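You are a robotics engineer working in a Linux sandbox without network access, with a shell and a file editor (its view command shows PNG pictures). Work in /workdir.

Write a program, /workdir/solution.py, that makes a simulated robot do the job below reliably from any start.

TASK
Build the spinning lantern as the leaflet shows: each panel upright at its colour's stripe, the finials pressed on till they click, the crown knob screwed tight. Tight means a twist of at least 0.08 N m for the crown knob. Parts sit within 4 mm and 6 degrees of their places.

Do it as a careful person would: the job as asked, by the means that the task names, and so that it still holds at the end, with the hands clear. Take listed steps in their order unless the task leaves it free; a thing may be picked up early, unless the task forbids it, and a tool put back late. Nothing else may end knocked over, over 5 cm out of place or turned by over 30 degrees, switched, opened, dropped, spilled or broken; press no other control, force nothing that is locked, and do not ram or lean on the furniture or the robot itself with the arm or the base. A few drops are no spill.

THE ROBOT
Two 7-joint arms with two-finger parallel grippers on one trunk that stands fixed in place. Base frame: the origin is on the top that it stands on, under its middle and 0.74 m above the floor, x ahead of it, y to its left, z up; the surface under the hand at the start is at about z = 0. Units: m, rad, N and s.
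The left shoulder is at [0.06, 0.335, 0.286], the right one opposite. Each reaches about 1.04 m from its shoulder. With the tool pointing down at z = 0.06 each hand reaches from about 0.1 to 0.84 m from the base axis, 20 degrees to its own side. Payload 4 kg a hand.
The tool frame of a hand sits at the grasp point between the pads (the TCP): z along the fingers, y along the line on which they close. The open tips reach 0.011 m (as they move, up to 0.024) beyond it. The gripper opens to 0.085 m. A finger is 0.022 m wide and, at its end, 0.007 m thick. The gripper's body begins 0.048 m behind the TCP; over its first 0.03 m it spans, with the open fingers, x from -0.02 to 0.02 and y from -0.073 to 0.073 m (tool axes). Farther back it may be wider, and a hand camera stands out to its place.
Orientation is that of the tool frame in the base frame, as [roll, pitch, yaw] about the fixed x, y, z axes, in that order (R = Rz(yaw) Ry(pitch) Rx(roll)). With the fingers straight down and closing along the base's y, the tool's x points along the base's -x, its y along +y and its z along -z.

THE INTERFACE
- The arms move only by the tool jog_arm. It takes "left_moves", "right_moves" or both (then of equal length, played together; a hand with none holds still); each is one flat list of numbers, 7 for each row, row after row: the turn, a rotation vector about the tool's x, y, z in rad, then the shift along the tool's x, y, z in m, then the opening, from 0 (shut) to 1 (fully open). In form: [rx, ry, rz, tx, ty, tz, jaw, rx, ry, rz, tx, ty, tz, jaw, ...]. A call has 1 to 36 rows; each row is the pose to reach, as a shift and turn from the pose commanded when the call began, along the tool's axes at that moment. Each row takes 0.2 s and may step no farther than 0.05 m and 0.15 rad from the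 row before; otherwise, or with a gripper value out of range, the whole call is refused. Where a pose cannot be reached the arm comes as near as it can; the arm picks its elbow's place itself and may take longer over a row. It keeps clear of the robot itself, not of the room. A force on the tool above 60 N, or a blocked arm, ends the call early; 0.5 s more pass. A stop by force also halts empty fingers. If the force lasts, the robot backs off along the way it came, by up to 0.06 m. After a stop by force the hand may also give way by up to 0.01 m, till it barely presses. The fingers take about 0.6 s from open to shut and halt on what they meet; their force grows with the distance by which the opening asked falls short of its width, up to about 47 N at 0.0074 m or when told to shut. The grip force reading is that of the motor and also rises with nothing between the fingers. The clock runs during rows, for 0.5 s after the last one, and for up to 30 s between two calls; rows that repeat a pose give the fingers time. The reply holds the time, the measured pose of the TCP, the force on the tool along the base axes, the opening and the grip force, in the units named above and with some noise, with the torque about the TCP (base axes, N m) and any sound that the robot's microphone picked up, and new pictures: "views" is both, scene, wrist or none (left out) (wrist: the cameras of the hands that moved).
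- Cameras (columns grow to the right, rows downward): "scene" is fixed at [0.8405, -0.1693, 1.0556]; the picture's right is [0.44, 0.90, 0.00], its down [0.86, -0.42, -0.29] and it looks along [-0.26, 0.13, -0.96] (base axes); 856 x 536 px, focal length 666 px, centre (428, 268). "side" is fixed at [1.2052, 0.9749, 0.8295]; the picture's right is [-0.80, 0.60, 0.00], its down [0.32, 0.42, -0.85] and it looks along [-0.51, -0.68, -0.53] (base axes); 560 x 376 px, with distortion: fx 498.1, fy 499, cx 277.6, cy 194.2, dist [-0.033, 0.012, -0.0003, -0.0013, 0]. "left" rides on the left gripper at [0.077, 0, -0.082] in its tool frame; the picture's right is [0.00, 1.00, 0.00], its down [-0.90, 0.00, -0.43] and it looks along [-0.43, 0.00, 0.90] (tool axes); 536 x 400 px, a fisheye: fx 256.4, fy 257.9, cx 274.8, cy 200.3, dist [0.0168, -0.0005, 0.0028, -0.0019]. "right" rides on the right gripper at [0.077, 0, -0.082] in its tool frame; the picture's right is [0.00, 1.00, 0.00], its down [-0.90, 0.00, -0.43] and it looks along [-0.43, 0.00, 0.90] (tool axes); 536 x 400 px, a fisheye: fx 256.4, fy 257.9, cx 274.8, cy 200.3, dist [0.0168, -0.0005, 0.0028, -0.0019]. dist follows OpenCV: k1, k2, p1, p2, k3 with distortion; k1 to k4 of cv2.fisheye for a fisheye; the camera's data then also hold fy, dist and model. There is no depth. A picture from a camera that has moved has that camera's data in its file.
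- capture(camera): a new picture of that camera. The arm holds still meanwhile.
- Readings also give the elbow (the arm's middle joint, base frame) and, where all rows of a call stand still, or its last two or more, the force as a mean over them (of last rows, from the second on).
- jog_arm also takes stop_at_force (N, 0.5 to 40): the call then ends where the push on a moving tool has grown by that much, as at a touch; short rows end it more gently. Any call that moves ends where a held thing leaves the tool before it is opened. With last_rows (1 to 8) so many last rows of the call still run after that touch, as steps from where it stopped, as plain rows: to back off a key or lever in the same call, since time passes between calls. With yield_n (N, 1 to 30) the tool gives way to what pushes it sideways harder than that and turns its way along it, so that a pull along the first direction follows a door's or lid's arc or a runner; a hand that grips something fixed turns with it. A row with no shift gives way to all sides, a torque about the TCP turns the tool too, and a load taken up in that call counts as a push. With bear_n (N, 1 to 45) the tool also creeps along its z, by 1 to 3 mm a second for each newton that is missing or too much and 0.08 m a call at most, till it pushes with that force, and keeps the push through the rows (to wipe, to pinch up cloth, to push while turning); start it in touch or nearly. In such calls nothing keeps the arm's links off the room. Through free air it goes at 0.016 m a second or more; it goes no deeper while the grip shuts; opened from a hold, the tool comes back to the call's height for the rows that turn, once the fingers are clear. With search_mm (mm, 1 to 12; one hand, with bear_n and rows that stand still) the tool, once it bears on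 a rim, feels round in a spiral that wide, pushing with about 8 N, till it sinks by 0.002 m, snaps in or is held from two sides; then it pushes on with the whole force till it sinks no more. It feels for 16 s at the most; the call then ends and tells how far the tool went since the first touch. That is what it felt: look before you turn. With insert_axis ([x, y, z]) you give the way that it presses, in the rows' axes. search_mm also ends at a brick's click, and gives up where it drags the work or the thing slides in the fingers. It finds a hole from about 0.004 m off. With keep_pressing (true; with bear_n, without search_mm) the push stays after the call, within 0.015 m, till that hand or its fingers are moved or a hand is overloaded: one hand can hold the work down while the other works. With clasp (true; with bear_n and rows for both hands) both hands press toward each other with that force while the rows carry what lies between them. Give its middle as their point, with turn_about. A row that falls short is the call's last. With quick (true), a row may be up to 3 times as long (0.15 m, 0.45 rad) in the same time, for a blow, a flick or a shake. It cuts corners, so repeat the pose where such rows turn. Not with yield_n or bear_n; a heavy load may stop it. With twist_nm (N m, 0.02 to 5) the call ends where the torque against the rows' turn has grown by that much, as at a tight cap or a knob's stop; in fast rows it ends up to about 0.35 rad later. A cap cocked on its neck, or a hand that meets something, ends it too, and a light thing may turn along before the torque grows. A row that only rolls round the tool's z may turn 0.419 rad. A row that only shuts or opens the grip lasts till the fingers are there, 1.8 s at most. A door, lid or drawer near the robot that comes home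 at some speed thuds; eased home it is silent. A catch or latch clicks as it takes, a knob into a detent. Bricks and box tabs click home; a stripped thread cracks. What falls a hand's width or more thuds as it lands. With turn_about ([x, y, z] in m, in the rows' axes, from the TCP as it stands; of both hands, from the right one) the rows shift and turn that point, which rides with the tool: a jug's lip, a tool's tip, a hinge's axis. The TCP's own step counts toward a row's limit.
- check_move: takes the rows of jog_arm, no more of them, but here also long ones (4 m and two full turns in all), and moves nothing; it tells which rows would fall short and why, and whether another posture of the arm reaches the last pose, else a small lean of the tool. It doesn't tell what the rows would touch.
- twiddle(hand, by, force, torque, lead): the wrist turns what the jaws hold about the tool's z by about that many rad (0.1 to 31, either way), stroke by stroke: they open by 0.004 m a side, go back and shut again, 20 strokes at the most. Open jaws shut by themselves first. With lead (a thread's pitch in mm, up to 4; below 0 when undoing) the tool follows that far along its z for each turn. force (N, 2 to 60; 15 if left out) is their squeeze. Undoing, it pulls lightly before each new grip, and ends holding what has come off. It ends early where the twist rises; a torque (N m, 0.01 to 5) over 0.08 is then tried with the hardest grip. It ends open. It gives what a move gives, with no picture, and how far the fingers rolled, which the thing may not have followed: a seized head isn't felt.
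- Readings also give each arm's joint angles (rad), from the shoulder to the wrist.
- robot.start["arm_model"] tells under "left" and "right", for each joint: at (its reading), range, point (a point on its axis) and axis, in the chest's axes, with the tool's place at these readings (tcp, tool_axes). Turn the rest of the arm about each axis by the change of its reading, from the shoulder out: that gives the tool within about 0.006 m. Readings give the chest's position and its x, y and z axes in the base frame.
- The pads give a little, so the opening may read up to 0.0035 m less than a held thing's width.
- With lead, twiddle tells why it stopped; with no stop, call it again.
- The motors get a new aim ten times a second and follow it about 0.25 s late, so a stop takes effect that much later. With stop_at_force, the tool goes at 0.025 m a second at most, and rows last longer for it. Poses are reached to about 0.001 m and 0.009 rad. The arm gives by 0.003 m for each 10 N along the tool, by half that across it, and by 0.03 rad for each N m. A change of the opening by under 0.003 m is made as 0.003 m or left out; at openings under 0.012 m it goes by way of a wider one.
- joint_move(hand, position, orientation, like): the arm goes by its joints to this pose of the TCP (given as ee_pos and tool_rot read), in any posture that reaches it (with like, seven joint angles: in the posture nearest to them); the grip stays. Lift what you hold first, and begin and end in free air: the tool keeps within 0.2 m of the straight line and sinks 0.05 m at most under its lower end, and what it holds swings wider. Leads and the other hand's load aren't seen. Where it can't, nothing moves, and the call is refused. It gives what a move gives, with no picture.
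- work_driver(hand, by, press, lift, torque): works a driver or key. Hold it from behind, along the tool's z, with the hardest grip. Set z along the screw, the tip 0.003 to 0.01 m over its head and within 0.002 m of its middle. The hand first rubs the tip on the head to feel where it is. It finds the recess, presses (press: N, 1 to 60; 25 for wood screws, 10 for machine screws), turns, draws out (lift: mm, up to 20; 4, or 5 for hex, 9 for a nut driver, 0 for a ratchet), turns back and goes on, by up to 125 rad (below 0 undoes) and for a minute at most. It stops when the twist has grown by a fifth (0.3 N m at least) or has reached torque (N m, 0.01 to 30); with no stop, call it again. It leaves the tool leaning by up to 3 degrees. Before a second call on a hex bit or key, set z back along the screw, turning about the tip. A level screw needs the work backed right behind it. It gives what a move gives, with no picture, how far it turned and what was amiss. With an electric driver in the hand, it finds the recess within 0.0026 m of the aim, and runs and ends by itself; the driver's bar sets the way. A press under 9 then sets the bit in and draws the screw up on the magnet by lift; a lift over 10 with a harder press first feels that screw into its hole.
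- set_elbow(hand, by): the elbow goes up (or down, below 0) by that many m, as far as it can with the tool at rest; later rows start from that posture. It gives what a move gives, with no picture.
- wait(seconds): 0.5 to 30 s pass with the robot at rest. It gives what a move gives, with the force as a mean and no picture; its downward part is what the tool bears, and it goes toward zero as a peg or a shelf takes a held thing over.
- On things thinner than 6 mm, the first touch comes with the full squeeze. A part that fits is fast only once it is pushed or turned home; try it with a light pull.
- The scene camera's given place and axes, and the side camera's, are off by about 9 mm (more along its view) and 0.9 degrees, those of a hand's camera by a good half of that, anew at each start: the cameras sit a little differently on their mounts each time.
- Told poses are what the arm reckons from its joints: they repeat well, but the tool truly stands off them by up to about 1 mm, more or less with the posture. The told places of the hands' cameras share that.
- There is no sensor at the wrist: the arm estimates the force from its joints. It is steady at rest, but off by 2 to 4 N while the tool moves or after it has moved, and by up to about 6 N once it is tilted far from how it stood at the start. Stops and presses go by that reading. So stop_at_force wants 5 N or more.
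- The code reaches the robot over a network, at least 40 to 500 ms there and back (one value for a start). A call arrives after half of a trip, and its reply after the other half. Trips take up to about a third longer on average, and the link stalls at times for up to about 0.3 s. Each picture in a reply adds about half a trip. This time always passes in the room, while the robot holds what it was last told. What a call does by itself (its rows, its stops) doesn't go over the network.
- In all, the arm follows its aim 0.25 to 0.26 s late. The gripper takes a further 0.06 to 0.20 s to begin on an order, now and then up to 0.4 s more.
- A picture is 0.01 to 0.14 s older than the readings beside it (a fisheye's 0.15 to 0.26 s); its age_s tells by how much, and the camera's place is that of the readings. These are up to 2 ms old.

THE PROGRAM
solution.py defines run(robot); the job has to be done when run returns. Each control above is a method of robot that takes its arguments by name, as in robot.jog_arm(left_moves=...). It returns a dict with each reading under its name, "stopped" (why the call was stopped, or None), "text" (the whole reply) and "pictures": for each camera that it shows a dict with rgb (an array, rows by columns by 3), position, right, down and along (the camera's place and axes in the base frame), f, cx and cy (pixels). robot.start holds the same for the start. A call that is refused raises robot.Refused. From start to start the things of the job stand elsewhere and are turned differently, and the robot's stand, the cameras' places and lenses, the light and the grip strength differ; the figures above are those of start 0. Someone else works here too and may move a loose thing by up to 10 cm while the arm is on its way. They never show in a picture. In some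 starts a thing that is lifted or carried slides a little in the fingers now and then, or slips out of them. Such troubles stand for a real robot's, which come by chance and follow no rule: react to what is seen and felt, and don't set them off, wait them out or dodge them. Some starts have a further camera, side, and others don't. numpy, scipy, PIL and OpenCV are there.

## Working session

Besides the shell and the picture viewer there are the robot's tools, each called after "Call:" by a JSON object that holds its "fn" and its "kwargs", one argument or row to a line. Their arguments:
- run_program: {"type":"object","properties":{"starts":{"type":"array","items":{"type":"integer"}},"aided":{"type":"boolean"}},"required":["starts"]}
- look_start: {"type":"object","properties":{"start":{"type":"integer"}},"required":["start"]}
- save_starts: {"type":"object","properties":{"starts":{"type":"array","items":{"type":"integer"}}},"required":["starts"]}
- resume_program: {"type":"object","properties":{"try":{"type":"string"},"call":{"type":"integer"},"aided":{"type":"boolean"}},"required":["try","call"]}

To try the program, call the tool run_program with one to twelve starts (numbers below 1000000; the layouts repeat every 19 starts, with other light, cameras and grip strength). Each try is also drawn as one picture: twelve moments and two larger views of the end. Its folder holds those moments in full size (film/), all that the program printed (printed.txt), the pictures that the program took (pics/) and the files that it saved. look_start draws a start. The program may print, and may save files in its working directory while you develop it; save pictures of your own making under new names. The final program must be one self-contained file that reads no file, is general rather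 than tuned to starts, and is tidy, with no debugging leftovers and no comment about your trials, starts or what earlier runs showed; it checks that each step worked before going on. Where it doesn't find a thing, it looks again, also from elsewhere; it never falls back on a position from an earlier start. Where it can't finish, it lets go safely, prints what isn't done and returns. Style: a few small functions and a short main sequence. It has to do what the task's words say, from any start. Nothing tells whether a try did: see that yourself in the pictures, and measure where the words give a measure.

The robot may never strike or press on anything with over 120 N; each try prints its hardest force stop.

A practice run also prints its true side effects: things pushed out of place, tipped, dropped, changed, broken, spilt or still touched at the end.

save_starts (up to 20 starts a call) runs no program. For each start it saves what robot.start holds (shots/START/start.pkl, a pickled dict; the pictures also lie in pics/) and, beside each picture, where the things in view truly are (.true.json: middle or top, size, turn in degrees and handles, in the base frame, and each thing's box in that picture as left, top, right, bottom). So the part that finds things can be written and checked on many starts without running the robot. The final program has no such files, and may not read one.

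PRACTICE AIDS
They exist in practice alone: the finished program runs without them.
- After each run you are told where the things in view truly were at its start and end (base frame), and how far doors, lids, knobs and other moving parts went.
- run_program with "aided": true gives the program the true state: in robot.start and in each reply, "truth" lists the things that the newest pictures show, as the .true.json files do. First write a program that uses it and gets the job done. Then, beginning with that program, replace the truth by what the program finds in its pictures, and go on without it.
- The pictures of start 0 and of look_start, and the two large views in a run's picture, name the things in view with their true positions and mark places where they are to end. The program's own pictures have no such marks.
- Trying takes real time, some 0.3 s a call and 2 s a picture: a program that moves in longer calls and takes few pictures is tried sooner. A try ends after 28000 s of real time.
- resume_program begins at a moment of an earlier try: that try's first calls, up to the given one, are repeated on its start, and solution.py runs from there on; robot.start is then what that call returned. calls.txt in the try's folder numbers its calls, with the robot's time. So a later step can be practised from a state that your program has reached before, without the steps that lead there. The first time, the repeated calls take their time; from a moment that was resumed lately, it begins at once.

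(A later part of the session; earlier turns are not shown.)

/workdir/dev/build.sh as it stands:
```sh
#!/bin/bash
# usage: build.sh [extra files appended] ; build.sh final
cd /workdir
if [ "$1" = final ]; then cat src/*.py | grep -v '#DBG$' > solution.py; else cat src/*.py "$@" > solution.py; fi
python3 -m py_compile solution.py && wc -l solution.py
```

```bash
cd /workdir && cat src/f_plan.py
```

```text
# ---------------------------------------------------------------- planning a grip

PAD = 11 * MM  # half a finger's width
PINCH = 8 * MM  # from the finger tips to the middle of the grip
PLAY = 12 * MM  # by which the fingers open wider than a part
CROWDING = {0: 10, 2 * MM: 6, 4 * MM: 1.5, 8 * MM: 0.5, 14 * MM: 0.15}  # the cost of coming so near to another thing
AWKWARD = 8  # the cost from which a grip is not worth having
CARRY = 0.17  # the height at which a part passes over all others
BACK_OFF = 0.09  # how far a hand stands back before and after a part changes hands
ROCK = 18 * DEG  # from this tilt a small round part rocks onto its foot by itself


class Grip:
    """A hand's pose in a part's frame, the span of the part between its fingers, and what speaks against it.

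    Where shutting the fingers swings the part into line, hold is the hand's pose in its frame afterwards."""

    def __init__(self, pose, span, cost=0.0, opening=None, hold=None):
        self.pose, self.span, self.cost = pose, span, cost
        self.opening, self.hold = opening or span + PLAY, pose if hold is None else hold


class Plan:
    """Which arm takes a thing with which grip, and the thing's pose at the goal."""

    def __init__(self, cost, arm, thing, grip, goal=None):
        self.cost, self.arm, self.thing, self.grip, self.goal = cost, arm, thing, grip, goal


def cheapest(plans):
    return min(plans, key=lambda plan: plan.cost, default=None)


@cache
def hand_skin(opening):
    """Points on a hand that is open by so many mm, and the headroom that each of them needs."""
    points = skin(fingers(opening * MM), 4 * MM)
    return np.vstack([HAND_SKIN, points]), np.repeat([20 * MM, -0.5 * MM], [len(HAND_SKIN), len(points)])


class Rating:
    """Rates a hand's pose by the strain on the arm and by how near the open hand comes to other things.

    carry is the height to which the thing is lifted; at CARRY it is on its way to its seat.
    Behind a panel's seat there is just room for a finger, so the drum and its wheel don't count there."""

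    def __init__(self, bench, thing, carry):
        passed = [thing] + [other for other in bench.built if other.part in (DRUM, VANE) and thing.part.flat and carry == CARRY]
        self.reliefs, self.carry = [(bench.relief(margin, passed), cost) for margin, cost in CROWDING.items()], carry
        self.blocked = bench.blocked

    def __call__(self, arm, pose, grip):
        hand = pose @ grip.pose
        strain = max(arm.strain(hand), arm.strain(raised(hand, max(0, self.carry - pose[2, 3]))))
        if strain > 20 or hand[2, 2] > 0.2:
            return strain + 30
        body, headroom = hand_skin(round(grip.opening / MM))
        points = apply(hand, body)
        spots, heights = cells(points), points[:, 2] - headroom
        repeats = sum(np.linalg.norm((hand - old)[:3, 3]) < 0.02 and abs(hand[:3, 1] @ old[:3, 1]) > 0.95 for old in self.blocked)
        return strain + 3 * abs(hand[2, 1]) + 4 * repeats + sum(cost for relief, cost in self.reliefs if np.any(relief[spots] > heights))


def crossing(arm, pose):
    """The cost of reaching over to the other arm's side."""
    return np.interp(pose[1, 3] * arm.side, (-0.45, -0.3, 0, 0.1), (10, 2, 0.2, 0))


def from_tips(tips, gap):
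    """The pose of a hand that is open by the gap and points down the z of a frame between its finger tips."""
    return tips @ DOWN @ shift(z=-finger_reach(gap))


def grip_sets(part):
    """The proper grips, leaning about the line on which the fingers close, as lists that differ in their yaw alone. A deep grip is the safer one."""
    yaws = np.array([90, 270] if part.flat else range(0, 360, 90 if part is POST else 15)) * DEG
    for lean in np.array([0] if part is KNOB else [0, 10, -10, 20, -20, 30, -30, 40, -40]) * DEG:
        for aside, higher in product((21 * MM, -21 * MM), (0, 7 * MM, 19 * MM)) if part.flat else [(0, 0)]:
            tips = shift(aside - PINCH * np.sin(lean), 0, part.tips + higher + PAD * abs(np.sin(lean))) @ turn(y=lean)
            cost = (lean / (30 * DEG)) ** 2 * (1.3 if lean > 0 else 1) + 60 * higher
            yield yaws, [Grip(from_tips(turn(z=yaw) @ tips, part.width), part.width, cost) for yaw in yaws]


def plan_carry(bench, thing, goal):
    """The easiest way to bring a standing thing to the goal, or to a pose that looks the same."""
    rate, period, plans = Rating(bench, thing, CARRY), thing.part.period, []
    for arm, (yaws, grips) in product(bench.arms, grip_sets(thing.part)):
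        cost = grips[0].cost + crossing(arm, thing.pose)
        if not plans or cost < cheapest(plans).cost:
            take, put = (np.array([rate(arm, pose, grip) for grip in grips]) for pose in (thing.pose, goal))
            turns = yaws - yaws[:, None]
            costs = take[:, None] + put + (1000 * np.abs(wrap(turns, period)) if period else 0)
            first, last = np.unravel_index(costs.argmin(), costs.shape)
            plans.append(Plan(cost + costs.min(), arm, thing, grips[first], goal @ turn(z=turns[first, last])))
    return cheapest(plans)


def plan_watch(watcher, hands, target, load):
    """A pose from which a hand's camera sees a target and the other hand's load, best along the line on which that one's fingers close."""
    options = []
    for bearing, distance, height, side in product(np.arange(30, 151, 15) * DEG * watcher.side, (0.2, 0.24, 0.28), (0.15, 0.22), (1, -1)):
        out, height = np.array([np.cos(bearing), np.sin(bearing), 0]), height + max(0, 0.12 - target[2])
        for squint in np.array([33, 22, 11]) * DEG:
            roll = turn(x=side * (np.arctan2(distance, height) - squint))
            pose = hand_pose(target + out * distance + UP * height, bearing - side * np.pi / 2) @ roll @ shift(-0.037, 0, 0.0815)
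            camera = pose @ watcher.camera
            ray = unit(load.middle - camera[:3, 3])
            sight = np.interp(np.arccos(ray @ camera[:3, 2]) / DEG, (35, 50, 65), (0, 0.3, 1.5)) + np.interp(abs(ray @ hands[0][:3, 1]), (0.25, 0.5, 0.8), (4, 1, 0))
            options.append((watcher.strain(pose) + sight + 5 * np.hypot(distance, height) + np.interp(pose[0, 3], (0.33, 0.38), (5, 0)), pose))
    return min(options, key=lambda option: option[0] + np.interp(min(apart(option[1], hand) for hand in hands), (ROOM, 1.5 * ROOM), (20, 0)))[1]


# ---------------------------------------------------------------- planning for round parts that lie

def belly_down(pose):
    """A round part's pose, turned about its axis so that its x points up."""
    return pose @ turn(z=np.arctan2(pose[2, 1], pose[2, 0]))


def lying_grips(part, tilts, edges, cost=0.0):
    """Grips on a lying part, in its belly-down frame, with the wrist tilted toward its tip and the fingers' edge so far from its foot."""
    for (tilt, edge), flip in product(zip(tilts, edges), QUARTERS[::2]):
        tips = shift(PAD * abs(np.sin(tilt)) - 7 * MM, 0, edge + PAD * np.cos(tilt)) @ turn(y=np.pi / 2 - tilt) @ flip
        yield Grip(from_tips(tips, part.width), part.width, cost)


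def crosswise_grips(part):
    """Narrow grips from above on a lying part, at any angle to it, for where there is no room at its sides."""
    for yaw, aside in product(range(0, 360, 15), (0, 6 * MM, -6 * MM)):
        tips = shift(-7 * MM, 0, part.slices[0]) @ turn(y=np.pi / 2) @ turn(z=yaw * DEG)
        across = apply(inv(tips), part.bulk.points)[:, 1]
        span, cost = np.ptp(across), 4.5 + abs(np.sin(2 * yaw * DEG)) + 60 * abs(aside)
        yield Grip(from_tips(tips @ shift(aside, across.min() + span / 2), span), span, cost, span + 7 * MM)


def free_spots(bench, thing):
    """The nearest places on the boards with room for a part, else the place under it."""
    relief = bench.relief(24 * MM + thing.part.size.max() / 2, [thing])
    spots = np.array([(x, y, BOARD) for x in np.arange(0.46, 0.66, 0.03) for y in np.arange(-0.4, 0.55, 0.03)])
    spots = spots[(relief[cells(spots)] < BOARD + MM) & (cv2.erode(bench.ground, np.ones((25, 25)))[cells(spots)] > BOARD - MM)]
    spots = spots[np.linalg.norm(spots - thing.middle, axis=1).argsort()[:12]]
    return [shift(*spot) for spot in spots] or [shift(*thing.middle[:2], bench.relief(2 * MM, [thing])[cells(thing.skin)].max())]


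def plan_stand(bench, thing):
    """The easiest way to set a lying round part on its foot, or else to lay it down where that can be done."""
    part, rate, plans = thing.part, Rating(bench, thing, 0.05), []
    spots = free_spots(bench, thing)
    tipped = shift(x=-part.width / 2) @ turn(y=-ROCK) @ shift(x=part.width / 2)
    standing = [spot @ turn(z=yaw * DEG) @ tipped for spot in spots for yaw in range(0, 360, 30)]
    lying = [spot @ shift(z=part.width / 2) @ turn(z=-np.pi / 2) @ turn(y=-np.pi / 2) for spot in spots]
    tilts = np.array([22, 30, 38, 46]) * DEG
    edges = (2 * MM - (part.width / 2 - 7 * MM + 2 * PAD * np.sin(tilts)) * np.sin(ROCK)) / np.cos(ROCK)
    options = [(lying_grips(part, tilts, edges), standing), (crosswise_grips(part), lying)]
    options += [(lying_grips(part, np.arange(-30, 31, 15) * DEG, [edge] * 5, 2.5 + 100 * edge), lying) for edge in (-3 * MM, 2 * MM, 6 * MM)]
    for grips, goals in options:
        takes = [(grip.cost + crossing(arm, thing.pose) + rate(arm, thing.pose, grip), arm, grip) for grip, arm in product(grips, bench.arms)]
        for take, arm, grip in sorted(takes, key=lambda take: take[0])[:4]:
            plans += [Plan(take + crossing(arm, goal) + rate(arm, goal, grip), arm, thing, grip, goal) for goal in goals]
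    return cheapest(plans)


# ---------------------------------------------------------------- planning for long parts that have fallen

def edge_grips(thing, slants):
    """Grips on a panel's edges. At a slant, one finger reaches under the edge and the other meets the upper face."""
    part = thing.part
    middle = QUARTERS[0 if thing.pose[2, 0] > 0 else 2] @ shift(z=part.size[2] / 2)
    for way, along, slant, depth, flip in product(range(4), (0, 30, -30), slants, np.array([3.8, 6, 9, 14, 25]) * MM, QUARTERS[1::2]):
        edge = middle @ turn(x=way * np.pi / 2) @ shift(0, along * MM, part.size[2 - way % 2] / 2)
        hold = from_tips(edge @ shift(z=-depth) @ flip, part.width)
        cost = (0, 0.7, 1.4, 0.7)[way] + abs(along) / 100 + 0.008 / depth + (slant / (55 * DEG)) ** 2
        spare = min(depth / 2, 4 * MM)
        opening = spare + (part.width + 3 * MM + depth * np.sin(slant)) / np.cos(slant)
        tips = edge @ shift(x=-part.width / 2) @ turn(y=slant) @ shift(opening / 2 - spare, 0, -depth) @ flip
        if opening < 0.056:
            yield Grip(from_tips(tips, opening), part.width, cost, opening, hold) if slant else Grip(hold, part.width, cost)


def rod_grips(part):
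    """Grips across the thick stretch of a post or spindle, with the fingers' corners so far past its axis."""
    span, heights, turns = (part.width, (55, 40, 70), 4) if part is POST else (10 * MM, (36, 24), 12)
    for yaw, lean, height, past in product(range(turns), (90, 70, 110, 50, 130), heights, np.array([4, 7.5, 14]) * MM):
        for sign in (1, -1):
            slope = sign * lean * DEG
            tips = turn(z=2 * np.pi * yaw / turns) @ shift(sign * (PAD * abs(np.cos(slope)) - past), 0, height * MM) @ turn(y=slope)
            yield Grip(from_tips(tips, span), span, 0.7 + 2 * np.cos(slope) ** 2 + abs(height - heights[0]) / 40 + 0.004 / past)


def makeshift_grips(thing, slants=(0,)):
    """All the grips that hold a long part, whether or not it can be fitted with them."""
    proper = [grip for _, grips in grip_sets(thing.part) for grip in grips]
    return proper + list(edge_grips(thing, np.array(slants) * DEG) if thing.part.flat else rod_grips(thing.part))


def plan_salvage(bench, thing, pose):
    """The easiest grip on a fallen part that lies at the pose."""
    rate, grips = Rating(bench, thing, 0.12), makeshift_grips(Thing(thing.part, pose), (0, 25, 40, 50, 57))
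    return cheapest(Plan(grip.cost + crossing(arm, pose) + rate(arm, pose, grip), arm, thing, grip) for grip, arm in product(grips, bench.arms))


def plan_drag(bench, thing):
    """How to drag a panel that lies flat, by a finger on its middle, till an edge stands out where it can be gripped."""
    relief, firm = bench.relief(4 * MM, [thing]), cv2.erode(bench.ground, np.ones((13, 13)))
    rate, plans = Rating(bench, thing, 0), []
    for bearing, distance in product(np.arange(0, 360, 45) * DEG, np.arange(0.025, 0.19, 0.025)):
        step = apply(turn(z=bearing), (distance, 0, 0))
        swept = np.vstack([thing.skin + share * step for share in np.linspace(0, 1, 8)])
        swept = swept[thing.part.bulk.distance(apply(inv(thing.pose), swept)) > 5 * MM]
        height = firm[cells(np.array([thing.middle + step]))][0]
        goal = shift(*step[:2], height + thing.part.width / 2 - thing.middle[2]) @ levelled(thing)
        overhang = np.mean(bench.ground[cells(apply(goal, thing.part.skin))] < height - 6 * MM)
        if overhang > 0.1 and np.all(relief[cells(swept)] < swept[:, 2] + 3 * MM):
            cost = plan_salvage(bench, thing, goal).cost + 8 * distance + 6 * sum(unit(step) @ snag > 0.9 for snag in bench.snags)
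            for arm, yaw in product(bench.arms, range(0, 360, 45)):
                grip = Grip(inv(thing.pose) @ from_tips(shift(*thing.middle + UP * thing.part.width / 2) @ turn(z=yaw * DEG), 0), 0, opening=MM)
                ease = max(rate(arm, pose, grip) for pose in (thing.pose, shift(*step) @ thing.pose))
                plans.append(Plan(cost + ease + crossing(arm, goal), arm, thing, grip, goal))
    return cheapest(plans)


def plan_fitting(bench, arm, goal):
    """How well the part in a hand can be brought to the goal as it is held."""
    part, grip, rate = arm.load.part, Grip(inv(arm.load.pose), arm.span), Rating(bench, arm.held, CARRY)
    depth = part.size[2] - apply(grip.pose, (0, 0, finger_reach(arm.span)))[2]
    cost = AWKWARD * (depth < 12 * MM or tilt_of(grip.pose @ DOWN) > 43 * DEG)
    goals = [goal @ turn(z=yaw) for yaw in np.arange(0, 6.2, part.period or 15 * DEG)]
    return cheapest(Plan(cost + rate(arm, goal, grip), arm, arm.held, grip, goal) for goal in goals)


def plan_handover(bench, giver, goal, meetings=None):
    """The other hand's grip on a held part, if it can be one that suits the goal, and the part's pose as it changes hands."""
    taker, held, rate = bench.other(giver), giver.held, Rating(bench, giver.held, 0)
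    own, at_goal = Grip(inv(giver.load.pose), giver.span), Rating(bench, held, CARRY)
    options = [(AWKWARD + grip.cost, grip) for grip in makeshift_grips(held)]
    for _, grips in grip_sets(held.part):
        ease = min(at_goal(taker, goal, grip) for grip in grips)
        options += [(ease + grip.cost, grip) for grip in grips]
    fist = cKDTree(apply(own.pose, hand_skin(round(own.opening / MM))[0]))
    roomy = (option for option in sorted(options, key=lambda option: option[0])
             if fist.query(apply(option[1].pose, hand_skin(round(option[1].opening / MM))[0]), distance_upper_bound=12 * MM)[0].min() > 12 * MM)
    meetings = meetings or [shift(0.52, bench.board[1, 3] + aside, 0.25) @ turn(x=-giver.side * lean * DEG) @ turn(z=yaw * DEG) @ DOWN @ giver.load.pose
                            for aside, lean, yaw in product((0.15, 0.25, 0.35), (15, 45, 75), range(0, 360, 45))]

    def effort(arm, pose, grip):
        hand = pose @ grip.pose
        return rate(arm, pose, grip) + arm.strain(hand @ shift(z=-BACK_OFF)) + 3 * max(0, hand[1, 2] * arm.side + 0.3) * (arm is taker)

    offers = [(effort(giver, pose, own), pose) for pose in meetings]
    return cheapest(Plan(cost + offer + effort(taker, pose, grip), taker, held, grip, pose) for cost, grip in islice(roomy, 60) for offer, pose in offers)
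```

```bash
cd /workdir && cat src/g_job.py
```

```text
# ---------------------------------------------------------------- picking

class Slip(Exception):
    """A part has left the fingers."""


def check_hold(arm):
    if not arm.holds():
        raise Slip


def has_fallen(thing):
    return thing.part.racked and is_tumbled(thing.part, thing.pose)


def sight(bench, arm, thing):
    """Looks whether a loose thing is still there, and refines its pose."""
    part, view = thing.part, arm.snap().behind(bench.near(thing))
    twist = 0.5 if part is POST else 20
    found = refit([view], part, thing.pose, rise=0.5, twist=twist)
    note_fit('sight', view, part, thing.pose, found)  #DBG
    if found.support < 0.5 or found.count < 20:
        return False
    both = refit([view] + thing.views, part, found.pose, (3, 2, 2), rise=0.5, twist=twist)
    note_fit('both', view, part, thing.pose, both)  #DBG
    still = np.linalg.norm(Thing(part, both.pose).middle - Thing(part, found.pose).middle) < 4 * MM and both.support > max(0.5, found.support - 0.2)
    pose, thing.views = (both.pose, thing.views + [view]) if still else (found.pose, [view])
    if not part.period:
        pose = belly_down(pose) if is_lying(thing.pose) else pose @ turn(z=yaw_of(inv(pose) @ thing.pose))
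    thing.pose = rested(part, pose)
    return True


def gripped(arm, part, pose, grip):
    """The load of a hand that was to grip a part at the pose. The fingers centre and square it, but only across the line on which they close."""
    error = to_six(inv(arm.pose) @ pose @ grip.pose) * (1, 0, 1, 0, 1, 0)
    return Thing(part, from_six(error) @ inv(grip.hold))


def grab(bench, plan):
    """Grips the thing as planned and draws it steadily up; tells whether the hand has it."""
    arm, thing, part, grip = plan.arm, plan.thing, plan.thing.part, plan.grip
    hand = thing.pose @ grip.pose
    back = unit(UP - hand[2, 1] * hand[:3, 1])
    clear = shift(*back * (min(thing.skin[:, 2].max() - apply(hand, skin(fingers(grip.span)))[:, 2].min(), 0.06) + 20 * MM)) @ hand
    arm.move(at_least(clear, arm.aim) if has_fallen(thing) else clear)
    arm.feel((clear, 5 * MM), (hand, 5 * MM))
    if arm.pose[2, 3] - hand[2, 3] > 2.5 * MM:
        bench.blocked.append(hand)
    elif arm.take(part, grip.span) or grip.hold is not grip.pose:
        load = gripped(arm, part, thing.pose, grip)
        clear = raised(hand, 0.11) if has_fallen(thing) else clear
        arm.move(clear, step=(4 if has_fallen(thing) else 8) * MM)
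        if arm.holds():
            arm.load, arm.source = load, None if has_fallen(thing) else thing.pose
            bench.loose.remove(thing)
            return True
    log('  ! grab failed')  #DBG
    arm.grip(grip.opening)
    arm.move(at_least(clear, raised(arm.aim, 0.01)), step=0.02)
    return False


def let_go(arm, away=np.zeros(3)):
    """Opens the fingers a little and draws them up off the part, keeping away from what is close behind it."""
    rise = arm.held.skin[:, 2].max() - apply(arm.pose, skin(fingers(arm.span)))[:, 2].min() + 25 * MM
    if away.any():
        arm.move(shift(*away * 0.8 * MM) @ arm.aim)
    arm.opening, arm.load = max(arm.span + (9.2 if arm.load.part.flat else 11) * MM, 12.2 * MM), None
    arm.grip(arm.opening)
    aside = shift(*away * 2 * MM) @ arm.aim
    arm.move(aside, raised(aside, rise), step=0.02)


def set_down(bench, arm, goal):
    """Sets the held part down outside the lantern."""
    part, hand = arm.load.part, goal @ inv(arm.load.pose)
    bench.travel(arm, raised(hand, 0.02))
    check_hold(arm)
    arm.feel((raised(hand, 8 * MM), 5 * MM), (raised(hand, -4 * MM), 1.5 * MM), force=6)
    log('   stood at %.1f' % ((arm.pose - hand)[2, 3] * 1e3))  #DBG
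    let_go(arm)
    if abs(tilt_of(goal) - ROCK) < DEG:
        goal = shift(*apply(goal, (-part.width / 2, 0, 0)) + unit(goal[:3, 0] * (1, 1, 0)) * part.width / 2)
    bench.loose.append(Thing(part, goal))


def put_back(bench, arm):
    """Sets the held part down where it stood, or else on a free spot as it hangs."""
    held = arm.held
    aside = shift(*free_spots(bench, held)[0][:3, 3] - (*held.middle[:2], held.skin[:, 2].min())) @ held.pose
    set_down(bench, arm, aside if arm.source is None else arm.source)


def drag(bench, plan):
    """Drags a panel that lies flat as planned, and finds it again."""
    arm, thing = plan.arm, plan.thing
    hand, step = thing.pose @ plan.grip.pose, (Thing(thing.part, plan.goal).middle - thing.middle) * (1, 1, 0)
    log('DRAG', arm.name, 'cost %.2f' % plan.cost, step * 1e3)  #DBG
    arm.opening = 0
    bench.travel(arm, raised(hand, 0.03))
    arm.feel((raised(hand, 6 * MM), 5 * MM), (raised(hand, -8 * MM), 1.5 * MM), force=6)
    arm.play(arm.path(arm.aim, shift(*step + 6 * MM * unit(step)) @ arm.aim, 6 * MM), bear_n=6)
    arm.move(raised(arm.aim, 0.04))
    bench.loose.remove(thing)
    for after in bench.look_for(thing.part, thing.middle + step):
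        if (after.middle - thing.middle) @ step < 0.4 * step @ step:
            bench.snags.append(unit(step))


def plan_pick(bench, things, goal):
    """Long parts that have fallen come first, as they may be in the way, and small ones that lie come last."""
    for thing in things:
        thing.pose = belly_down(thing.pose) if is_lying(thing.pose) and not thing.part.period else thing.pose
    return (cheapest(plan_salvage(bench, thing, thing.pose) for thing in things if has_fallen(thing))
            or cheapest(plan_carry(bench, thing, goal) for thing in things if not is_lying(thing.pose))
            or cheapest(plan_stand(bench, thing) for thing in things))


def pick(bench, part, goal):
    """Takes a part of the kind in the way that suits the goal, righting it first if it lies; gives the plan."""
    fresh = []
    for _ in range(20):
        plan = plan_pick(bench, [thing for thing in bench.loose if thing.part is part] or bench.look_for(part), goal)
        if not plan:
            raise Trouble(f"no {part.name} was found")
        arm, thing = plan.arm, plan.thing
        log('PICK', part.name, arm.name, 'cost %.2f' % plan.cost, 'grip', s6(plan.grip.pose), 'open %.0f own %.1f' % (plan.grip.opening * 1e3, plan.grip.cost), 'hold', s6(plan.grip.hold), 'at', s6(thing.pose), 'goal', plan.goal is not None and s6(plan.goal))  #DBG
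        if has_fallen(thing) and plan.cost > 1.5 * AWKWARD:
            dragging = plan_drag(bench, thing) if part.flat and abs(thing.pose[2, 0]) > 0.97 else None
            if dragging and dragging.cost < plan.cost - 1:
                drag(bench, dragging)
                continue
            if plan.cost > 3 * AWKWARD:
                raise Trouble(f"the {part.name} lies where it can't be gripped")
        arm.opening = plan.grip.opening
        bench.travel(arm, raised(thing.pose @ plan.grip.pose, 0.045 if is_lying(thing.pose) else part.size[2] - part.tips + 0.03))
        if not (sight(bench, arm, thing) or thing in fresh) or not grab(bench, plan):
            log('  ! not sighted or grabbed')  #DBG
            bench.loose.remove(thing)
            fresh = bench.look_for(part, thing.middle)
        elif has_fallen(thing):
            return regrip(bench, arm, goal)
        elif is_lying(thing.pose):
            set_down(bench, arm, plan.goal)
        else:
            return plan
    raise Trouble(f"the {part.name} could not be picked up")


# ---------------------------------------------------------------- passing a fallen part from hand to hand

def find_load(bench, arm):
    """Has the other hand look how a part sits in the fingers, from a rough guess."""
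    watcher, held = bench.other(arm), arm.held
    bench.travel(watcher, plan_watch(watcher, [arm.aim], held.middle, held))
    views = [bench.snap(eye).behind(bench.loose + bench.built) for eye in (arm, watcher)]
    check_hold(arm)
    pads = arm.pose @ shift(z=finger_reach(arm.gap) - PINCH)
    starts = [pads @ shift(aside, 0, out) @ turn(y=swing * DEG) @ inv(pads) @ held.pose
              for aside, out, swing in product((0, -0.012, 0.012), (0, 0.012), (0, -8, 8, -18, 18, -30, 30, -42, 42, -54, 54))]
    best = max((fit(views, held.part.solids, start, (6, 0.5, 6, 1, 6, 1), (10, 7, 4, 3), pads) for start in starts), key=lambda found: found.support)
    found = fit(views, held.part.solids, right_way_up(views[1:], held.part, best.pose), (3, 0.5, 3, 1, 3, 1), (3, 2, 2), pads)
    for view in views: note_fit('shown', view, held.part, held.pose, found)  #DBG
    log('   in hand change', s6(inv(pads) @ found.pose @ inv(held.pose) @ pads))  #DBG
    if found.support > 0.35:
        arm.load.pose = inv(arm.pose) @ found.pose


def hand_over(bench, giver, plan):
    """Passes the load to the other hand; gives the arm that has it afterwards."""
    taker, held = plan.arm, giver.held
    hand, taker.opening = held.pose @ plan.grip.pose, plan.grip.opening + 4 * MM
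    log('HANDOVER to', taker.name, 'cost %.2f' % plan.cost, 'grip', s6(plan.grip.pose), 'hand', s6(hand @ DOWN))  #DBG
    bench.travel(taker, hand @ shift(z=-BACK_OFF - 0.01))
    taker.move(hand @ shift(z=-0.07))
    if not taker.play(taker.path(taker.aim, hand, 5 * MM), stop_at_force=8) and taker.take(held.part, plan.grip.span):
        taker.load, taker.source, giver.load = gripped(taker, held.part, held.pose, plan.grip), None, None
        giver, taker = taker, giver
    taker.grip(taker.span + PLAY)
    taker.move(taker.aim @ shift(z=-BACK_OFF), step=0.015)
    check_hold(giver)
    return giver


def regrip(bench, arm, goal):
    """Passes a part that was picked up anyhow from hand to hand, till one holds it as the goal needs; gives the plan."""
    for _ in range(5):
        plan = plan_handover(bench, arm, goal)
        bench.travel(arm, plan.goal @ inv(arm.load.pose))
        check_hold(arm)
        find_load(bench, arm)
        if plan_fitting(bench, arm, goal).cost > AWKWARD:
            plan = plan_handover(bench, arm, goal, [arm.held.pose])
            arm = hand_over(bench, arm, plan) if plan.cost < 2 * AWKWARD else arm
        plan = plan_fitting(bench, arm, goal)
        log('   fitting cost %.2f' % plan.cost)  #DBG
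        if plan.cost <= AWKWARD:
            return plan
    raise Trouble(f"the {plan.thing.part.name} could not be taken the right way up")


# ---------------------------------------------------------------- measuring at the lantern

def needs_watcher(part):
    """Tells whether the part stands so far out of the fingers that the other hand's camera can see how it hangs."""
    return part.size.max() > 0.05


def look(bench, arm, watched):
    """The hands' pictures of the lantern. The first updates its pose, and the other is brought in line with that."""
    base = inv(bench.plinth.pose)
    model = [Solid(apply(base @ thing.pose, solid.points), solid.tint) for thing in bench.built for solid in thing.part.solids]
    views, lined_up = [], []
    for eye in [arm, bench.other(arm)][:1 + watched]:
        view = bench.snap(eye)
        views.append(view.behind(bench.loose + bench.doubtful + ([arm.held] if arm.load else [])))
        found = fit([view], model, shift(*bench.plinth.pose[:2, 3]) @ turn(z=yaw_of(bench.plinth.pose)), (2, 2, 0.3, 0.05, 0.05, 1.5))
        note_fit('lantern', view, PLINTH, bench.plinth.pose, found)  #DBG
        if found.support > 0.4 and found.count > 60:
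            if lined_up:
                view.pose = bench.plinth.pose @ inv(found.pose) @ view.pose
            else:
                bench.move_lantern(found.pose)
            lined_up.append(view)
    if not lined_up:
        follow_plinth(bench, views)
    return views


def follow_plinth(bench, views):
    """Finds the plinth again after it has been moved."""
    places = likely_places(views, PLINTH, around(bench.plinth.middle, 0.14), 2)
    found = max((refit(views, PLINTH, place, (14, 12, 8, 6, 4, 3, 2)) for place in places), key=lambda found: found.support, default=None)
    log('  ! lantern not seen', found and (s6(found.pose), found.support, found.count))  #DBG
    if found and found.support > 0.5 and found.count > 100:
        bench.move_lantern(found.pose)


def fit_load(bench, arm, views):
    """Finds how the part sits in the fingers, and tells whether it could: it may have slid and swung, and a panel stood aside in its slot."""
    part, pose = arm.load.part, arm.held.pose
    views = [view.behind(bench.built) for view in views]
    pads = upright(arm.pose @ shift(z=finger_reach(arm.gap) - PINCH))
    slack = np.array((0.4, 0.4, 2, 0.4, 2, 0.4) if needs_watcher(part) else (0.15, 0.4, 2, 0.4, 0.8, 0.4))

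    def best_of(changes, start):
        """The best fit after one of the changes about the pads; the first is favoured."""
        fits = [fit(views, part.solids, pads @ change @ inv(pads) @ start, 1.4 * slack, (6, 4, 3), pads) for change in changes]
        log('   supports %.2f %.2f' % (fits[0].support, max(f.support for f in fits)))  #DBG
        return max(fits, key=lambda found: found.support + 0.03 * (found is fits[0])).pose

    drops, swings = np.arange(0, part.size[2] - part.tips, 6 * MM), (0, -5, 5, -11, 11) if part.racked else (0,)
    rough = best_of([shift(z=drop) @ turn(y=swing * DEG) for drop, swing in product(drops, swings)], pose)
    if part.flat:
        rough = best_of([shift(x=aside * MM) for aside in sorted(range(-24, 25, 4), key=abs)], rough)
    found = fit(views, part.solids, rough, slack, (3, 2, 2), pads)
    for view in views: note_fit('load', view, part, pose, found)  #DBG
    log('   in hand change', s6(inv(pads) @ found.pose @ inv(pose) @ pads))  #DBG
    if found.support > 0.35:
        arm.load.pose = inv(arm.pose) @ found.pose
    return found.support > 0.35


def host_offset(bench, arm, views, seat):
    """How far the tops of the seat's hosts stand off their places."""
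    offsets = []
    for host in (host.thing for host in seat.hosts):
        top, screens = (0, 0, host.part.size[2]), bench.near(host) + [arm.held]
        found = fit([view.behind(screens) for view in views], host.part.solids, host.pose, (0.8, 0.8, 0.3, 0.7, 0.7, 2), (6, 4, 3, 2, 2))
        for view in views: note_fit('host', view, host.part, host.pose, found)  #DBG
        offsets.append((apply(found.pose, top) - apply(host.pose, top)) * (found.support > 0.4 and found.count > 15))
    log('   offsets', (np.array(offsets) * 1e3).round(1).tolist())  #DBG
    return np.mean(offsets, axis=0) * (1, 1, 0) if offsets else np.zeros(3)


def is_seated(thing, pose):
    """Tells whether a thing that was found at the pose is where it belongs."""
    error = inv(thing.pose) @ pose
    return np.linalg.norm(error[:3, 3]) < 3.5 * MM and tilt_of(error) < 5 * DEG


def shows_seated(bench, views, thing):
    found = fit([view.behind(bench.near(thing)) for view in views], thing.part.solids, thing.pose, (1.5, 1.5, 1.5, 1.5, 1.5, 2))
    for view in views: note_fit('placed', view, thing.part, thing.pose, found)  #DBG
    return found.support > 0.4 and found.count > 12 and is_seated(thing, found.pose)


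# ---------------------------------------------------------------- placing

NUDGES = [np.zeros(3)] * 2 + [apply(turn(z=(start + way) * DEG), (radius * MM, 0, 0)) for radius, start in ((1.2, 0), (2.1, 30)) for way in (0, 180, 60, 240, 120, 300)]
THREAD, PITCH = 5.8 * MM, 1 * MM  # how far the knob goes down its thread, in all and in one turn
THREAD_TURN = 2 * np.pi * THREAD / PITCH


class Seat:
    """A part's place on the plinth. entry is how far above it the part meets what guides it: the hosts, or else the plinth."""

    def __init__(self, part, pose, entry, hosts=()):
        self.part, self.pose, self.entry, self.hosts, self.thing = part, pose, entry * MM, hosts, None


def post_watcher(bench, arm, seat, home):
    """Brings the free hand's camera to bear on the mouth of the seat, if there is a way."""
    watcher, mouth = bench.other(arm), apply(bench.plinth.pose @ seat.pose, (0, 0, seat.entry + 0.01))
    with suppress(Trouble):
        bench.travel(watcher, plan_watch(watcher, [arm.aim, raised(home, seat.entry), home], mouth, arm.held))


def lower(arm, home, entry, offset):
    """Lowers the part through the mouth of its seat, which stands off by the offset, till it touches down."""
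    mouth = shift(*offset) @ raised(home, entry)
    level = max(arm.aim[2, 3], mouth[2, 3] + 16 * MM)
    arm.move(*[raised(pose, level - pose[2, 3]) for pose in (arm.aim, mouth)], raised(mouth, 16 * MM))
    arm.feel((raised(mouth, 6 * MM), 5 * MM), (raised(mouth, -6 * MM), 2 * MM), (raised(home, 5 * MM), 5 * MM), (raised(home, -7 * MM), 2 * MM))
    log('   height %.1f' % ((arm.pose - home)[2, 3] * 1e3), 'lateral', (arm.pose - home)[:2, 3] * 1e3)  #DBG
    check_hold(arm)


def insert(bench, plan, seat):
    """Brings the held part into its seat; tells whether it sits there.

    It draws the part back and measures anew when it catches, and takes a new grip on a long one that has swung in the fingers."""
    arm, spot, watched = plan.arm, inv(bench.plinth.pose) @ plan.goal, needs_watcher(seat.part)

    def home():
        return bench.plinth.pose @ spot @ inv(arm.load.pose)

    def is_home():
        return (arm.pose - home())[2, 3] < min(3 * MM, seat.entry / 2)

    for nudge in NUDGES:
        bench.travel(arm, shift(*unit(home()[:3, 0] * (1, 1, 0)) * -0.035) @ raised(home(), seat.entry + 0.02))
        check_hold(arm)
        if watched:
            post_watcher(bench, arm, seat, home())
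        views = look(bench, arm, watched)
        check_hold(arm)
        if not fit_load(bench, arm, views) and seat.part.racked:
            log('  ! hold lost')  #DBG
            plan = regrip(bench, arm, bench.plinth.pose @ seat.pose)
            arm, spot = plan.arm, inv(bench.plinth.pose) @ plan.goal
            continue
        arm.heard = ""
        lower(arm, home(), seat.entry, host_offset(bench, arm, views, seat) + nudge)
        if watched and not is_home():
            fit_load(bench, arm, look(bench, arm, watched))
            log('  ! caught; now height %.1f' % ((arm.pose - home())[2, 3] * 1e3))  #DBG
        if is_home():
            return True
        arm.move(raised(arm.aim, max(0, (home() - arm.aim)[2, 3] + seat.entry) + 16 * MM), step=8 * MM)
    return False


def click_finial(arm, finial):
    """Presses on the finial's tip with the shut fingers, harder each time, till it clicks."""
    arm.grip(0)
    tip = apply(finial.pose, (0, 0, FINIAL.size[2]))
    hand = shift(*(tip - apply(arm.aim, (0, 0, finger_reach(0))))) @ arm.aim
    inward = unit((arm.shoulder - tip) * (1, 1, 0))
    for forces in ((16, 24, 32, 40), (40, 15)):
        if "snap" not in arm.heard:
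            arm.move(raised(hand, 8 * MM))
            arm.feel((raised(hand, -6 * MM), 2 * MM))
            log('   tip at %.1f' % ((arm.pose - hand)[2, 3] * 1e3))  #DBG
        for force in forces:
            if "snap" not in arm.heard:
                arm.feel((shift(*(0.15 * inward - UP) * 0.04) @ arm.aim, 2.5 * MM), force=force)
    arm.move(raised(hand, 25 * MM))
    finial.pose = raised(finial.pose, -1.3 * MM)
    return "snap" in arm.heard


def screw_knob(bench, arm):
    """Turns the knob down its thread, with a new grip when the old one is shallow; tells whether it came tight near the thread's end."""
    foot, rolled, reason = arm.held.pose[:3, 3], 0, ""
    for _ in range(6):
        tips = foot + UP * (KNOB.tips - THREAD * min(1, rolled / THREAD_TURN))
        hand = shift(*tips - apply(arm.aim, (0, 0, finger_reach(KNOB.width)))) @ arm.aim
        if reason or (arm.aim - hand)[2, 3] > 4 * MM:
            arm.grip(KNOB.width + PLAY)
            arm.feel((hand, 2 * MM))
            arm.take(KNOB, KNOB.width)
            check_hold(arm)
        reply = bench.robot.twiddle(hand=arm.name, by=31, force=30, torque=0.13, lead=PITCH / MM)
        reason, rolled = arm.read(reply), rolled + reply["fingers rolled"]
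        arm.aim, arm.opening = arm.pose, arm.gap
        st(arm, 'twiddle', True)  #DBG
        if "torque" in reason:
            return rolled > THREAD_TURN / 2
    return False


def confirm(bench, arm, thing):
    """Looks whether a thing sits in its place under the hand, if need be from two more sides."""
    if np.linalg.norm(arm.pose[:2, 3] - thing.middle[:2]) > 0.08:
        return False
    for aside in (None, 0.05, -0.1):
        if aside:
            bench.travel(arm, raised(upright(arm.aim), 0.01) @ shift(y=aside))
        if shows_seated(bench, look(bench, arm, needs_watcher(thing.part)), thing):
            return True
    log('  ! not confirmed')  #DBG
    return False


def is_in_place(bench, arm, thing, felt):
    """Tells whether a part that the hand has let go sits in its place. If that can't be seen, and it lies nowhere else, the feel counts."""
    spot, bench.doubtful = arm.pose[:3, 3], [thing]
    seen = confirm(bench, arm, thing)
    strays = [] if seen else bench.look_for(thing.part, spot)
    bench.doubtful = []
    for stray in strays:
        if is_seated(thing, stray.pose):
            bench.loose.remove(stray)
            return True
    return seen or (felt and not strays)


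def centre_vane(bench, vane):
    """A brush of the fingers can leave the spindle leaning in its hole; this draws it upright by the vane wheel's hub."""
    for _ in range(3):
        plan = plan_carry(bench, vane, vane.pose)
        arm, arm.opening = plan.arm, plan.grip.opening
        bench.travel(arm, raised(vane.pose @ plan.grip.pose, 0.07))
        view = look(bench, arm, watched=False)[0].behind(bench.near(vane))
        found = fit([view], VANE.solids, vane.pose, (5, 5, 0.3, 1, 1, 1), (12, 9, 6, 4, 3, 2, 2))
        note_fit('vane', view, VANE, vane.pose, found)  #DBG
        offset, hand = (found.pose - vane.pose)[:2, 3], vane.pose @ plan.grip.pose
        if found.support < 0.4 or np.linalg.norm(offset) < 2.5 * MM:
            return
        arm.move(shift(*offset, 0.03) @ hand)
        if not arm.feel((shift(*offset) @ hand, 5 * MM)) and arm.take(VANE, VANE.width):
            arm.move(hand, step=2 * MM)
        arm.grip(plan.grip.opening)
        arm.move(raised(arm.aim, 0.04), step=0.02)
    print("Not done: the spindle leans")


def mount(bench, seat):
    """Fetches a part for the seat and fits it, beginning again if it slips out or won't go in."""
    save_state(bench, seat)  #DBG
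    part = seat.part
    for _ in range(5):
        fast = False
        try:
            inserted = insert(bench, pick(bench, part, bench.plinth.pose @ seat.pose), seat)
            arm = bench.carrier
            if not inserted:
                log('  ! put back')  #DBG
                put_back(bench, arm)
                continue
            fast = part is not KNOB or screw_knob(bench, arm)
            let_go(arm, (bench.plinth.pose @ seat.pose)[:3, 0] * part.flat)
        except Slip:
            arm = bench.carrier
            log('SLIP', part.name, s6(arm.pose))  #DBG
            arm.load = None
            arm.grip(arm.span + PLAY)
        screwed = part is KNOB and fast
        thing = Thing(part, raised(bench.plinth.pose @ seat.pose, -THREAD * screwed))
        if screwed or is_in_place(bench, arm, thing, fast):
            seat.thing = thing
            bench.built.append(thing)
            if part is FINIAL and not click_finial(arm, thing):
                print("Not done: a finial did not click")
            if part is KNOB and not fast:
                print("Not done: the crown knob is not tight")
            return
    raise Trouble(f"the {part.name} could not be fitted")


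# ---------------------------------------------------------------- the leaflet

def leaflet(bench):
    """The seats in the leaflet's order; of like parts, the one farthest from the left shoulder comes first."""
    corners = sorted(CORNERS, key=lambda corner: -np.linalg.norm(apply(bench.plinth.pose, np.r_[corner, 0] * MM) - bench.arms[1].shoulder))
    lights = [Seat(LIGHT, shift(x * MM, 0, 18 * MM), 8) for x in (28, -28)]
    spindle = Seat(SPINDLE, shift(z=8.5 * MM), 17.5)
    drum = Seat(DRUM, shift(z=71 * MM), 56.5, [spindle])
    vane = Seat(VANE, shift(z=111 * MM), 16.5, [drum])
    posts = [Seat(POST, shift(x * MM, y * MM, 10 * MM), 16) for x, y in corners]
    panels = [Seat(part, STRIPES[tint] @ shift(55 * MM, 0, 26 * MM), 110.5, [post for post in posts if post.pose[:3, 3] @ STRIPES[tint][:3, 0] > 0])
              for tint, part in PANELS.items()]
    roof = Seat(ROOF, shift(z=136.3 * MM), 16, posts)
    finials = [Seat(FINIAL, raised(post.pose, 132.5 * MM), 10, [post]) for post in posts]
    return [*lights, spindle, drum, vane, *posts, *panels, roof, *finials, Seat(KNOB, shift(z=156.2 * MM + THREAD), 4.3, [roof])]


def build(bench):
    bench.survey()
    for seat in leaflet(bench):
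        if seat.part is ROOF:
            centre_vane(bench, next(thing for thing in bench.built if thing.part is VANE))
        mount(bench, seat)


def clear_hands(bench):
    for arm in bench.arms:
        if arm.load:
            with suppress(Slip):
                put_back(bench, arm)
            arm.load = None
    bench.park()


def run(robot):
    bench = Bench(robot)
    for job in (build, clear_hands):
        try:
            job(bench)
        except (Trouble, robot.Refused) as trouble:
            print("Not done:", trouble)
```

```bash
cd /workdir && ls runs | tail -20 && grep -n "DRAG\|tumbled?\|found yellow\|SLIP\|PICK yellow" runs/031_*/log.txt | cut -c1-220 | head -30; grep -h "tumbled?" runs/0[12]*/log.txt runs/03*/log.txt | grep -v panel | awk '{print $2,$3,$(NF-1),$NF}' | sort | uniq | awk '{split($NF,a,"/"); m=a[1]-1.2/sqrt(a[2]+1); if (m>0.4) print $0, m}' | head -60; cat dev/resume.sh; cat dev/dbg.py
```

```text
026_start75
026_start76
026_start96
026_start97
027_start72
028_start69
029_start79
029_start80
029_start81
029_start82
029_start83
029_start84
029_start85
029_start86
029_start87
029_start88
029_start90
029_start91
030_start90
031_start83
2:PICK yellow panel right cost 1.06 grip [0.0 21.0 85.4 | -127.3 127.3 0.0] open 15 own 0.0 hold [0.0 21.0 85.4 | -127.3 127.3 0.0] at [587.7 -273.3 8.0 | -0.0 -2.0 -0.2] goal [584.2 39.6 25.8 | -0.1 0.1 157.0]
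19:SLIP yellow panel [562.7 -17.7 282.9 | 153.1 94.5 0.0]
52:   tumbled? yellow panel [639.5 -29.9 88.4 | -158.2 -83.9 -13.6] 0.76 0.50/273
53:   tumbled? yellow panel [653.1 -12.0 132.9 | 59.1 -21.8 29.8] 0.75 0.36/263
54:   tumbled? yellow panel [549.7 55.9 112.2 | -62.4 -119.0 -7.0] 0.72 0.57/37
64:   tumbled? yellow panel [591.9 -27.8 4.6 | 22.9 86.1 -30.6] 0.77 0.60/475
65:   tumbled? yellow panel [665.7 59.4 140.8 | -46.5 102.7 97.3] 0.68 0.46/57
66:   tumbled? yellow panel [622.3 21.1 191.6 | 97.5 58.2 119.9] 0.65 0.61/69
81:   tumbled? yellow panel [644.0 -36.0 -15.9 | -35.8 -23.6 -120.1] 0.66 0.41/104
82:   tumbled? yellow panel [596.9 -5.5 21.8 | 104.3 -25.8 105.7] 0.70 0.69/155
83:found yellow panel [596.9 -5.5 21.8 | 104.3 -25.8 105.7] 0
84:PICK yellow panel left cost 4.44 grip [13.8 41.9 52.5 | 25.9 -87.3 25.9] open 37 own 2.3 hold [-0.0 59.4 52.5 | 69.3 -69.3 69.3] at [596.9 -5.5 21.8 | 104.3 -25.8 105.7] goal False
98:   tumbled? yellow panel [592.3 -28.0 6.4 | 105.1 -27.9 106.7] 0.81 0.80/492
99:found yellow panel [592.3 -28.0 6.4 | 105.1 -27.9 106.7] 0
100:PICK yellow panel right cost 22.12 grip [7.0 39.8 52.5 | 39.0 -83.7 39.0] open 33 own 1.5 hold [-0.0 48.4 52.5 | 69.3 -69.3 69.3] at [592.3 -28.0 5.4 | 105.1 -27.9 106.7] goal False
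101:DRAG right cost 12.02 [  0. -50.   0.]
113:   tumbled? yellow panel [601.5 -67.6 6.2 | 102.1 -31.6 102.7] 0.73 0.57/497
114:   tumbled? yellow panel [601.5 -67.6 6.2 | 102.1 -31.6 102.8] 0.68 0.56/497
115:   tumbled? yellow panel [601.5 -67.6 6.2 | 102.2 -31.8 102.8] 0.62 0.56/497
125:   tumbled? yellow panel [595.6 -74.2 5.8 | 26.7 85.3 -35.1] 0.72 0.57/548
126:   tumbled? yellow panel [573.7 116.6 104.8 | -13.9 -123.6 46.5] 0.60 0.45/39
127:   tumbled? yellow panel [656.5 71.8 105.7 | -42.2 -48.6 -95.3] 0.60 0.69/62
142:   tumbled? yellow panel [633.4 -63.1 75.6 | -81.4 -48.3 -106.9] 0.60 0.35/178
143:   tumbled? yellow panel [710.0 38.7 157.4 | -72.4 -65.3 65.7] 0.70 0.41/193
144:   tumbled? yellow panel [600.2 26.3 167.9 | -5.3 90.0 -21.1] 0.64 0.40/89
154:   tumbled? yellow panel [595.8 -74.1 4.6 | 26.6 85.1 -35.3] 0.71 0.56/543
155:   tumbled? yellow panel [641.2 80.2 176.6 | -59.1 -101.3 -37.2] 0.62 0.75/64
156:   tumbled? yellow panel [610.7 30.0 198.3 | -39.6 80.5 2.2] 0.61 0.74/49
171:   tumbled? yellow panel [622.0 -86.1 55.6 | -86.5 -49.4 -104.5] 0.59 0.38/181
172:   tumbled? yellow panel [612.1 70.9 185.6 | 64.8 75.0 31.8] 0.69 0.42/113
crown knob 0.40 0.62/31 0.407868
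crown knob 0.57 0.79/151 0.692667
crown knob 0.76 0.55/111 0.436611
crown knob 0.77 0.53/111 0.416611
finial [653.4 0.86 0.58/57 0.422432
post [578.6 0.34 0.92/217 0.838726
post [594.3 0.78 0.80/214 0.718161
post [594.3 0.78 0.87/211 0.787584
post [594.4 0.28 0.84/310 0.771954
post [594.4 0.43 0.93/311 0.862063
post [618.6 0.33 0.71/311 0.642063
post [620.8 0.62 0.92/186 0.832247
post [621.9 0.28 0.94/207 0.856795
post [645.3 0.42 0.57/91 0.444891
post [734.2 0.20 0.80/300 0.730833
post [734.2 0.30 0.79/300 0.720833
spindle [376.9 0.65 0.57/233 0.491554
#!/bin/bash
# usage: resume.sh run_dir step [extra]  -> builds solution.py that resumes there, prints the call number
cd /workdir; f=$(printf "%s/state%02d.pkz" $1 $2); echo "RESUME='$(base64 -w0 $f)'" > /tmp/res.py; dev/build.sh dev/dbg.py /tmp/res.py $3; grep "^STEP $2 " $1/log.txt


import pickle
def A(*a): return np.array(a,float)
def s6(p): 
    s=to_six(p); return '[%.1f %.1f %.1f | %.1f %.1f %.1f]'%(*(s[:3]*1e3),*(s[3:]/DEG))
np.set_printoptions(precision=4,suppress=True,linewidth=200)
NV=[0]
def keep(H,view):
    NV[0]+=1; view.n=NV[0]
    log('  view',NV[0],H.name)
    with open('views%d.pkl'%(NV[0]//50),'ab') as f:
        pickle.dump(dict(n=NV[0],rgb=view.rgb.astype(np.uint8),focal=view.focal,centre=view.centre,fisheye=view.fisheye,tool=view.tool,camera=H.camera,gap=H.gap,hand=H.name),f)
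def note_fit(label,view,part,pose,found,blockers=None):
    log('  fit',label,part.name,'v%d'%view.n,'sup %.2f/%d'%(found.support,found.count),'d',s6(inv(pose)@found.pose),'at',s6(found.pose))
    with open('fits.pkl','ab') as f:
        pickle.dump(dict(label=label,n=view.n,part=part.name,start=pose,pose=found.pose,support=found.support,blockers=[([(s.points,s.tint) for s in b],w) for b,w in view.blockers]),f)
def log(*a):
    with open('log.txt','a') as f: print(*a,file=f)
def st(H,label='',full=False):
    new={k:v for k,v in H.reply.items() if not k.startswith(('left','right','chest')) and k not in('stopped','text','time','pictures','truth','stops so far') and v}
    q=H.reply[H.name+'_joint angles']; why=H.reply['stopped'] or ''
    if 'as much as was asked' in why: why='TOUCH '+why[11:17]
    log('   ',H.name[0],'#%d'%CALLS[0],label,'t',H.reply['time'],'p',H.pose[:3,3],'err',s6(inv(H.aim)@H.pose),'gap',H.gap,H.reply[H.name+'_gripper_force'],'F',np.array(H.reply[H.name+'_ft_force']),'q6 %.1f q7 %.1f ey %.2f'%(q[5],q[6],H.reply[H.name+'_elbow'][1]),'sw %.2f tw %.1f'%(H.swivel,H.posture(H.pose)[3]),why[:200],new or '')
    if full: log('      TEXT',' | '.join(l for l in H.reply['text'].split('\n') if not l.startswith(('left_','right_','chest','time')))[:700], H.reply[H.name+'_moment'])
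CALLS=[0]
class Counted:
    def __init__(s,r): s.r=r; s.start=r.start; s.Refused=r.Refused
    def __getattr__(s,n):
        f=getattr(s.r,n)
        def g(**k):
            CALLS[0]+=1; return f(**k)
        return g
import io,base64,zlib,traceback,time
ALLP={p.name:p for p in [PLINTH,*KIT]}
def flat(bench):
    T={id(t):i for i,t in enumerate(bench.loose+bench.built)}
    return dict(calls=CALLS[0],nv=NV[0],things=[(t.part.name,t.pose) for t in bench.loose+bench.built],nloose=len(bench.loose),ground=bench.ground.astype(np.float16),board=bench.board,racks={p.name:z for p,z in bench.racks.items()},
        arms=[dict(camera=a.camera,aim=a.aim,opening=a.opening,bound=a.bound) for a in bench.arms],seats=[(s.pose,T.get(id(s.thing))) for s in bench.seats])
def save_state(bench,seat):
    i=bench.seats.index(seat); log('STEP',i,seat.part.name,'call',CALLS[0],'cpu %.0f'%time.process_time(),'wall %.0f'%(time.time()-T0))
    open('state%02d.pkz'%i,'wb').write(zlib.compress(pickle.dumps(flat(bench))))
def restore(bench,d):
    CALLS[0]=d['calls']; NV[0]=d['nv']; T=[Thing(ALLP[n],p) for n,p in d['things']]
    bench.loose,bench.built=T[:d['nloose']],T[d['nloose']:]; bench.plinth=bench.built[0]; bench.ground=d['ground'].astype(np.float32); bench.board=d.get('board'); bench.racks={ALLP[n]:z for n,z in d['racks'].items()} if 'racks' in d else {p:around(bench.board[:2,3]+(0,0 if p.flat else .495),A(.16,.04)) for p in KIT if p.racked and bench.board is not None}
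    for a,e in zip(bench.arms,d['arms']): a.__dict__.update(e)
    bench.seats=leaflet(bench)
    for s in bench.seats:
        for p,i in d['seats']:
            if i is not None and T[i].part is s.part and np.linalg.norm((p-s.pose)[:3,3])<.005: s.thing=T[i]
RESUME=None
def build(bench):
    if bench.plinth is None:
        bench.survey(); bench.seats=leaflet(bench)
    for seat in bench.seats:
        if seat.thing is not None: continue
        if seat.part is ROOF: centre_vane(bench, next(thing for thing in bench.built if thing.part is VANE))
        mount(bench, seat)
T0=time.time()
def run(robot):
    bench=Bench(Counted(robot))
    if RESUME: restore(bench,pickle.loads(zlib.decompress(base64.b64decode(RESUME))))
    for job in (build,clear_hands):
        try: job(bench)
        except Trouble as t: print('Not done:',t); log('TROUBLE',t)
        except Exception:
            log(traceback.format_exc()); print(traceback.format_exc()[-400:])
    log('END wall %.0f'%(time.time()-T0))
```

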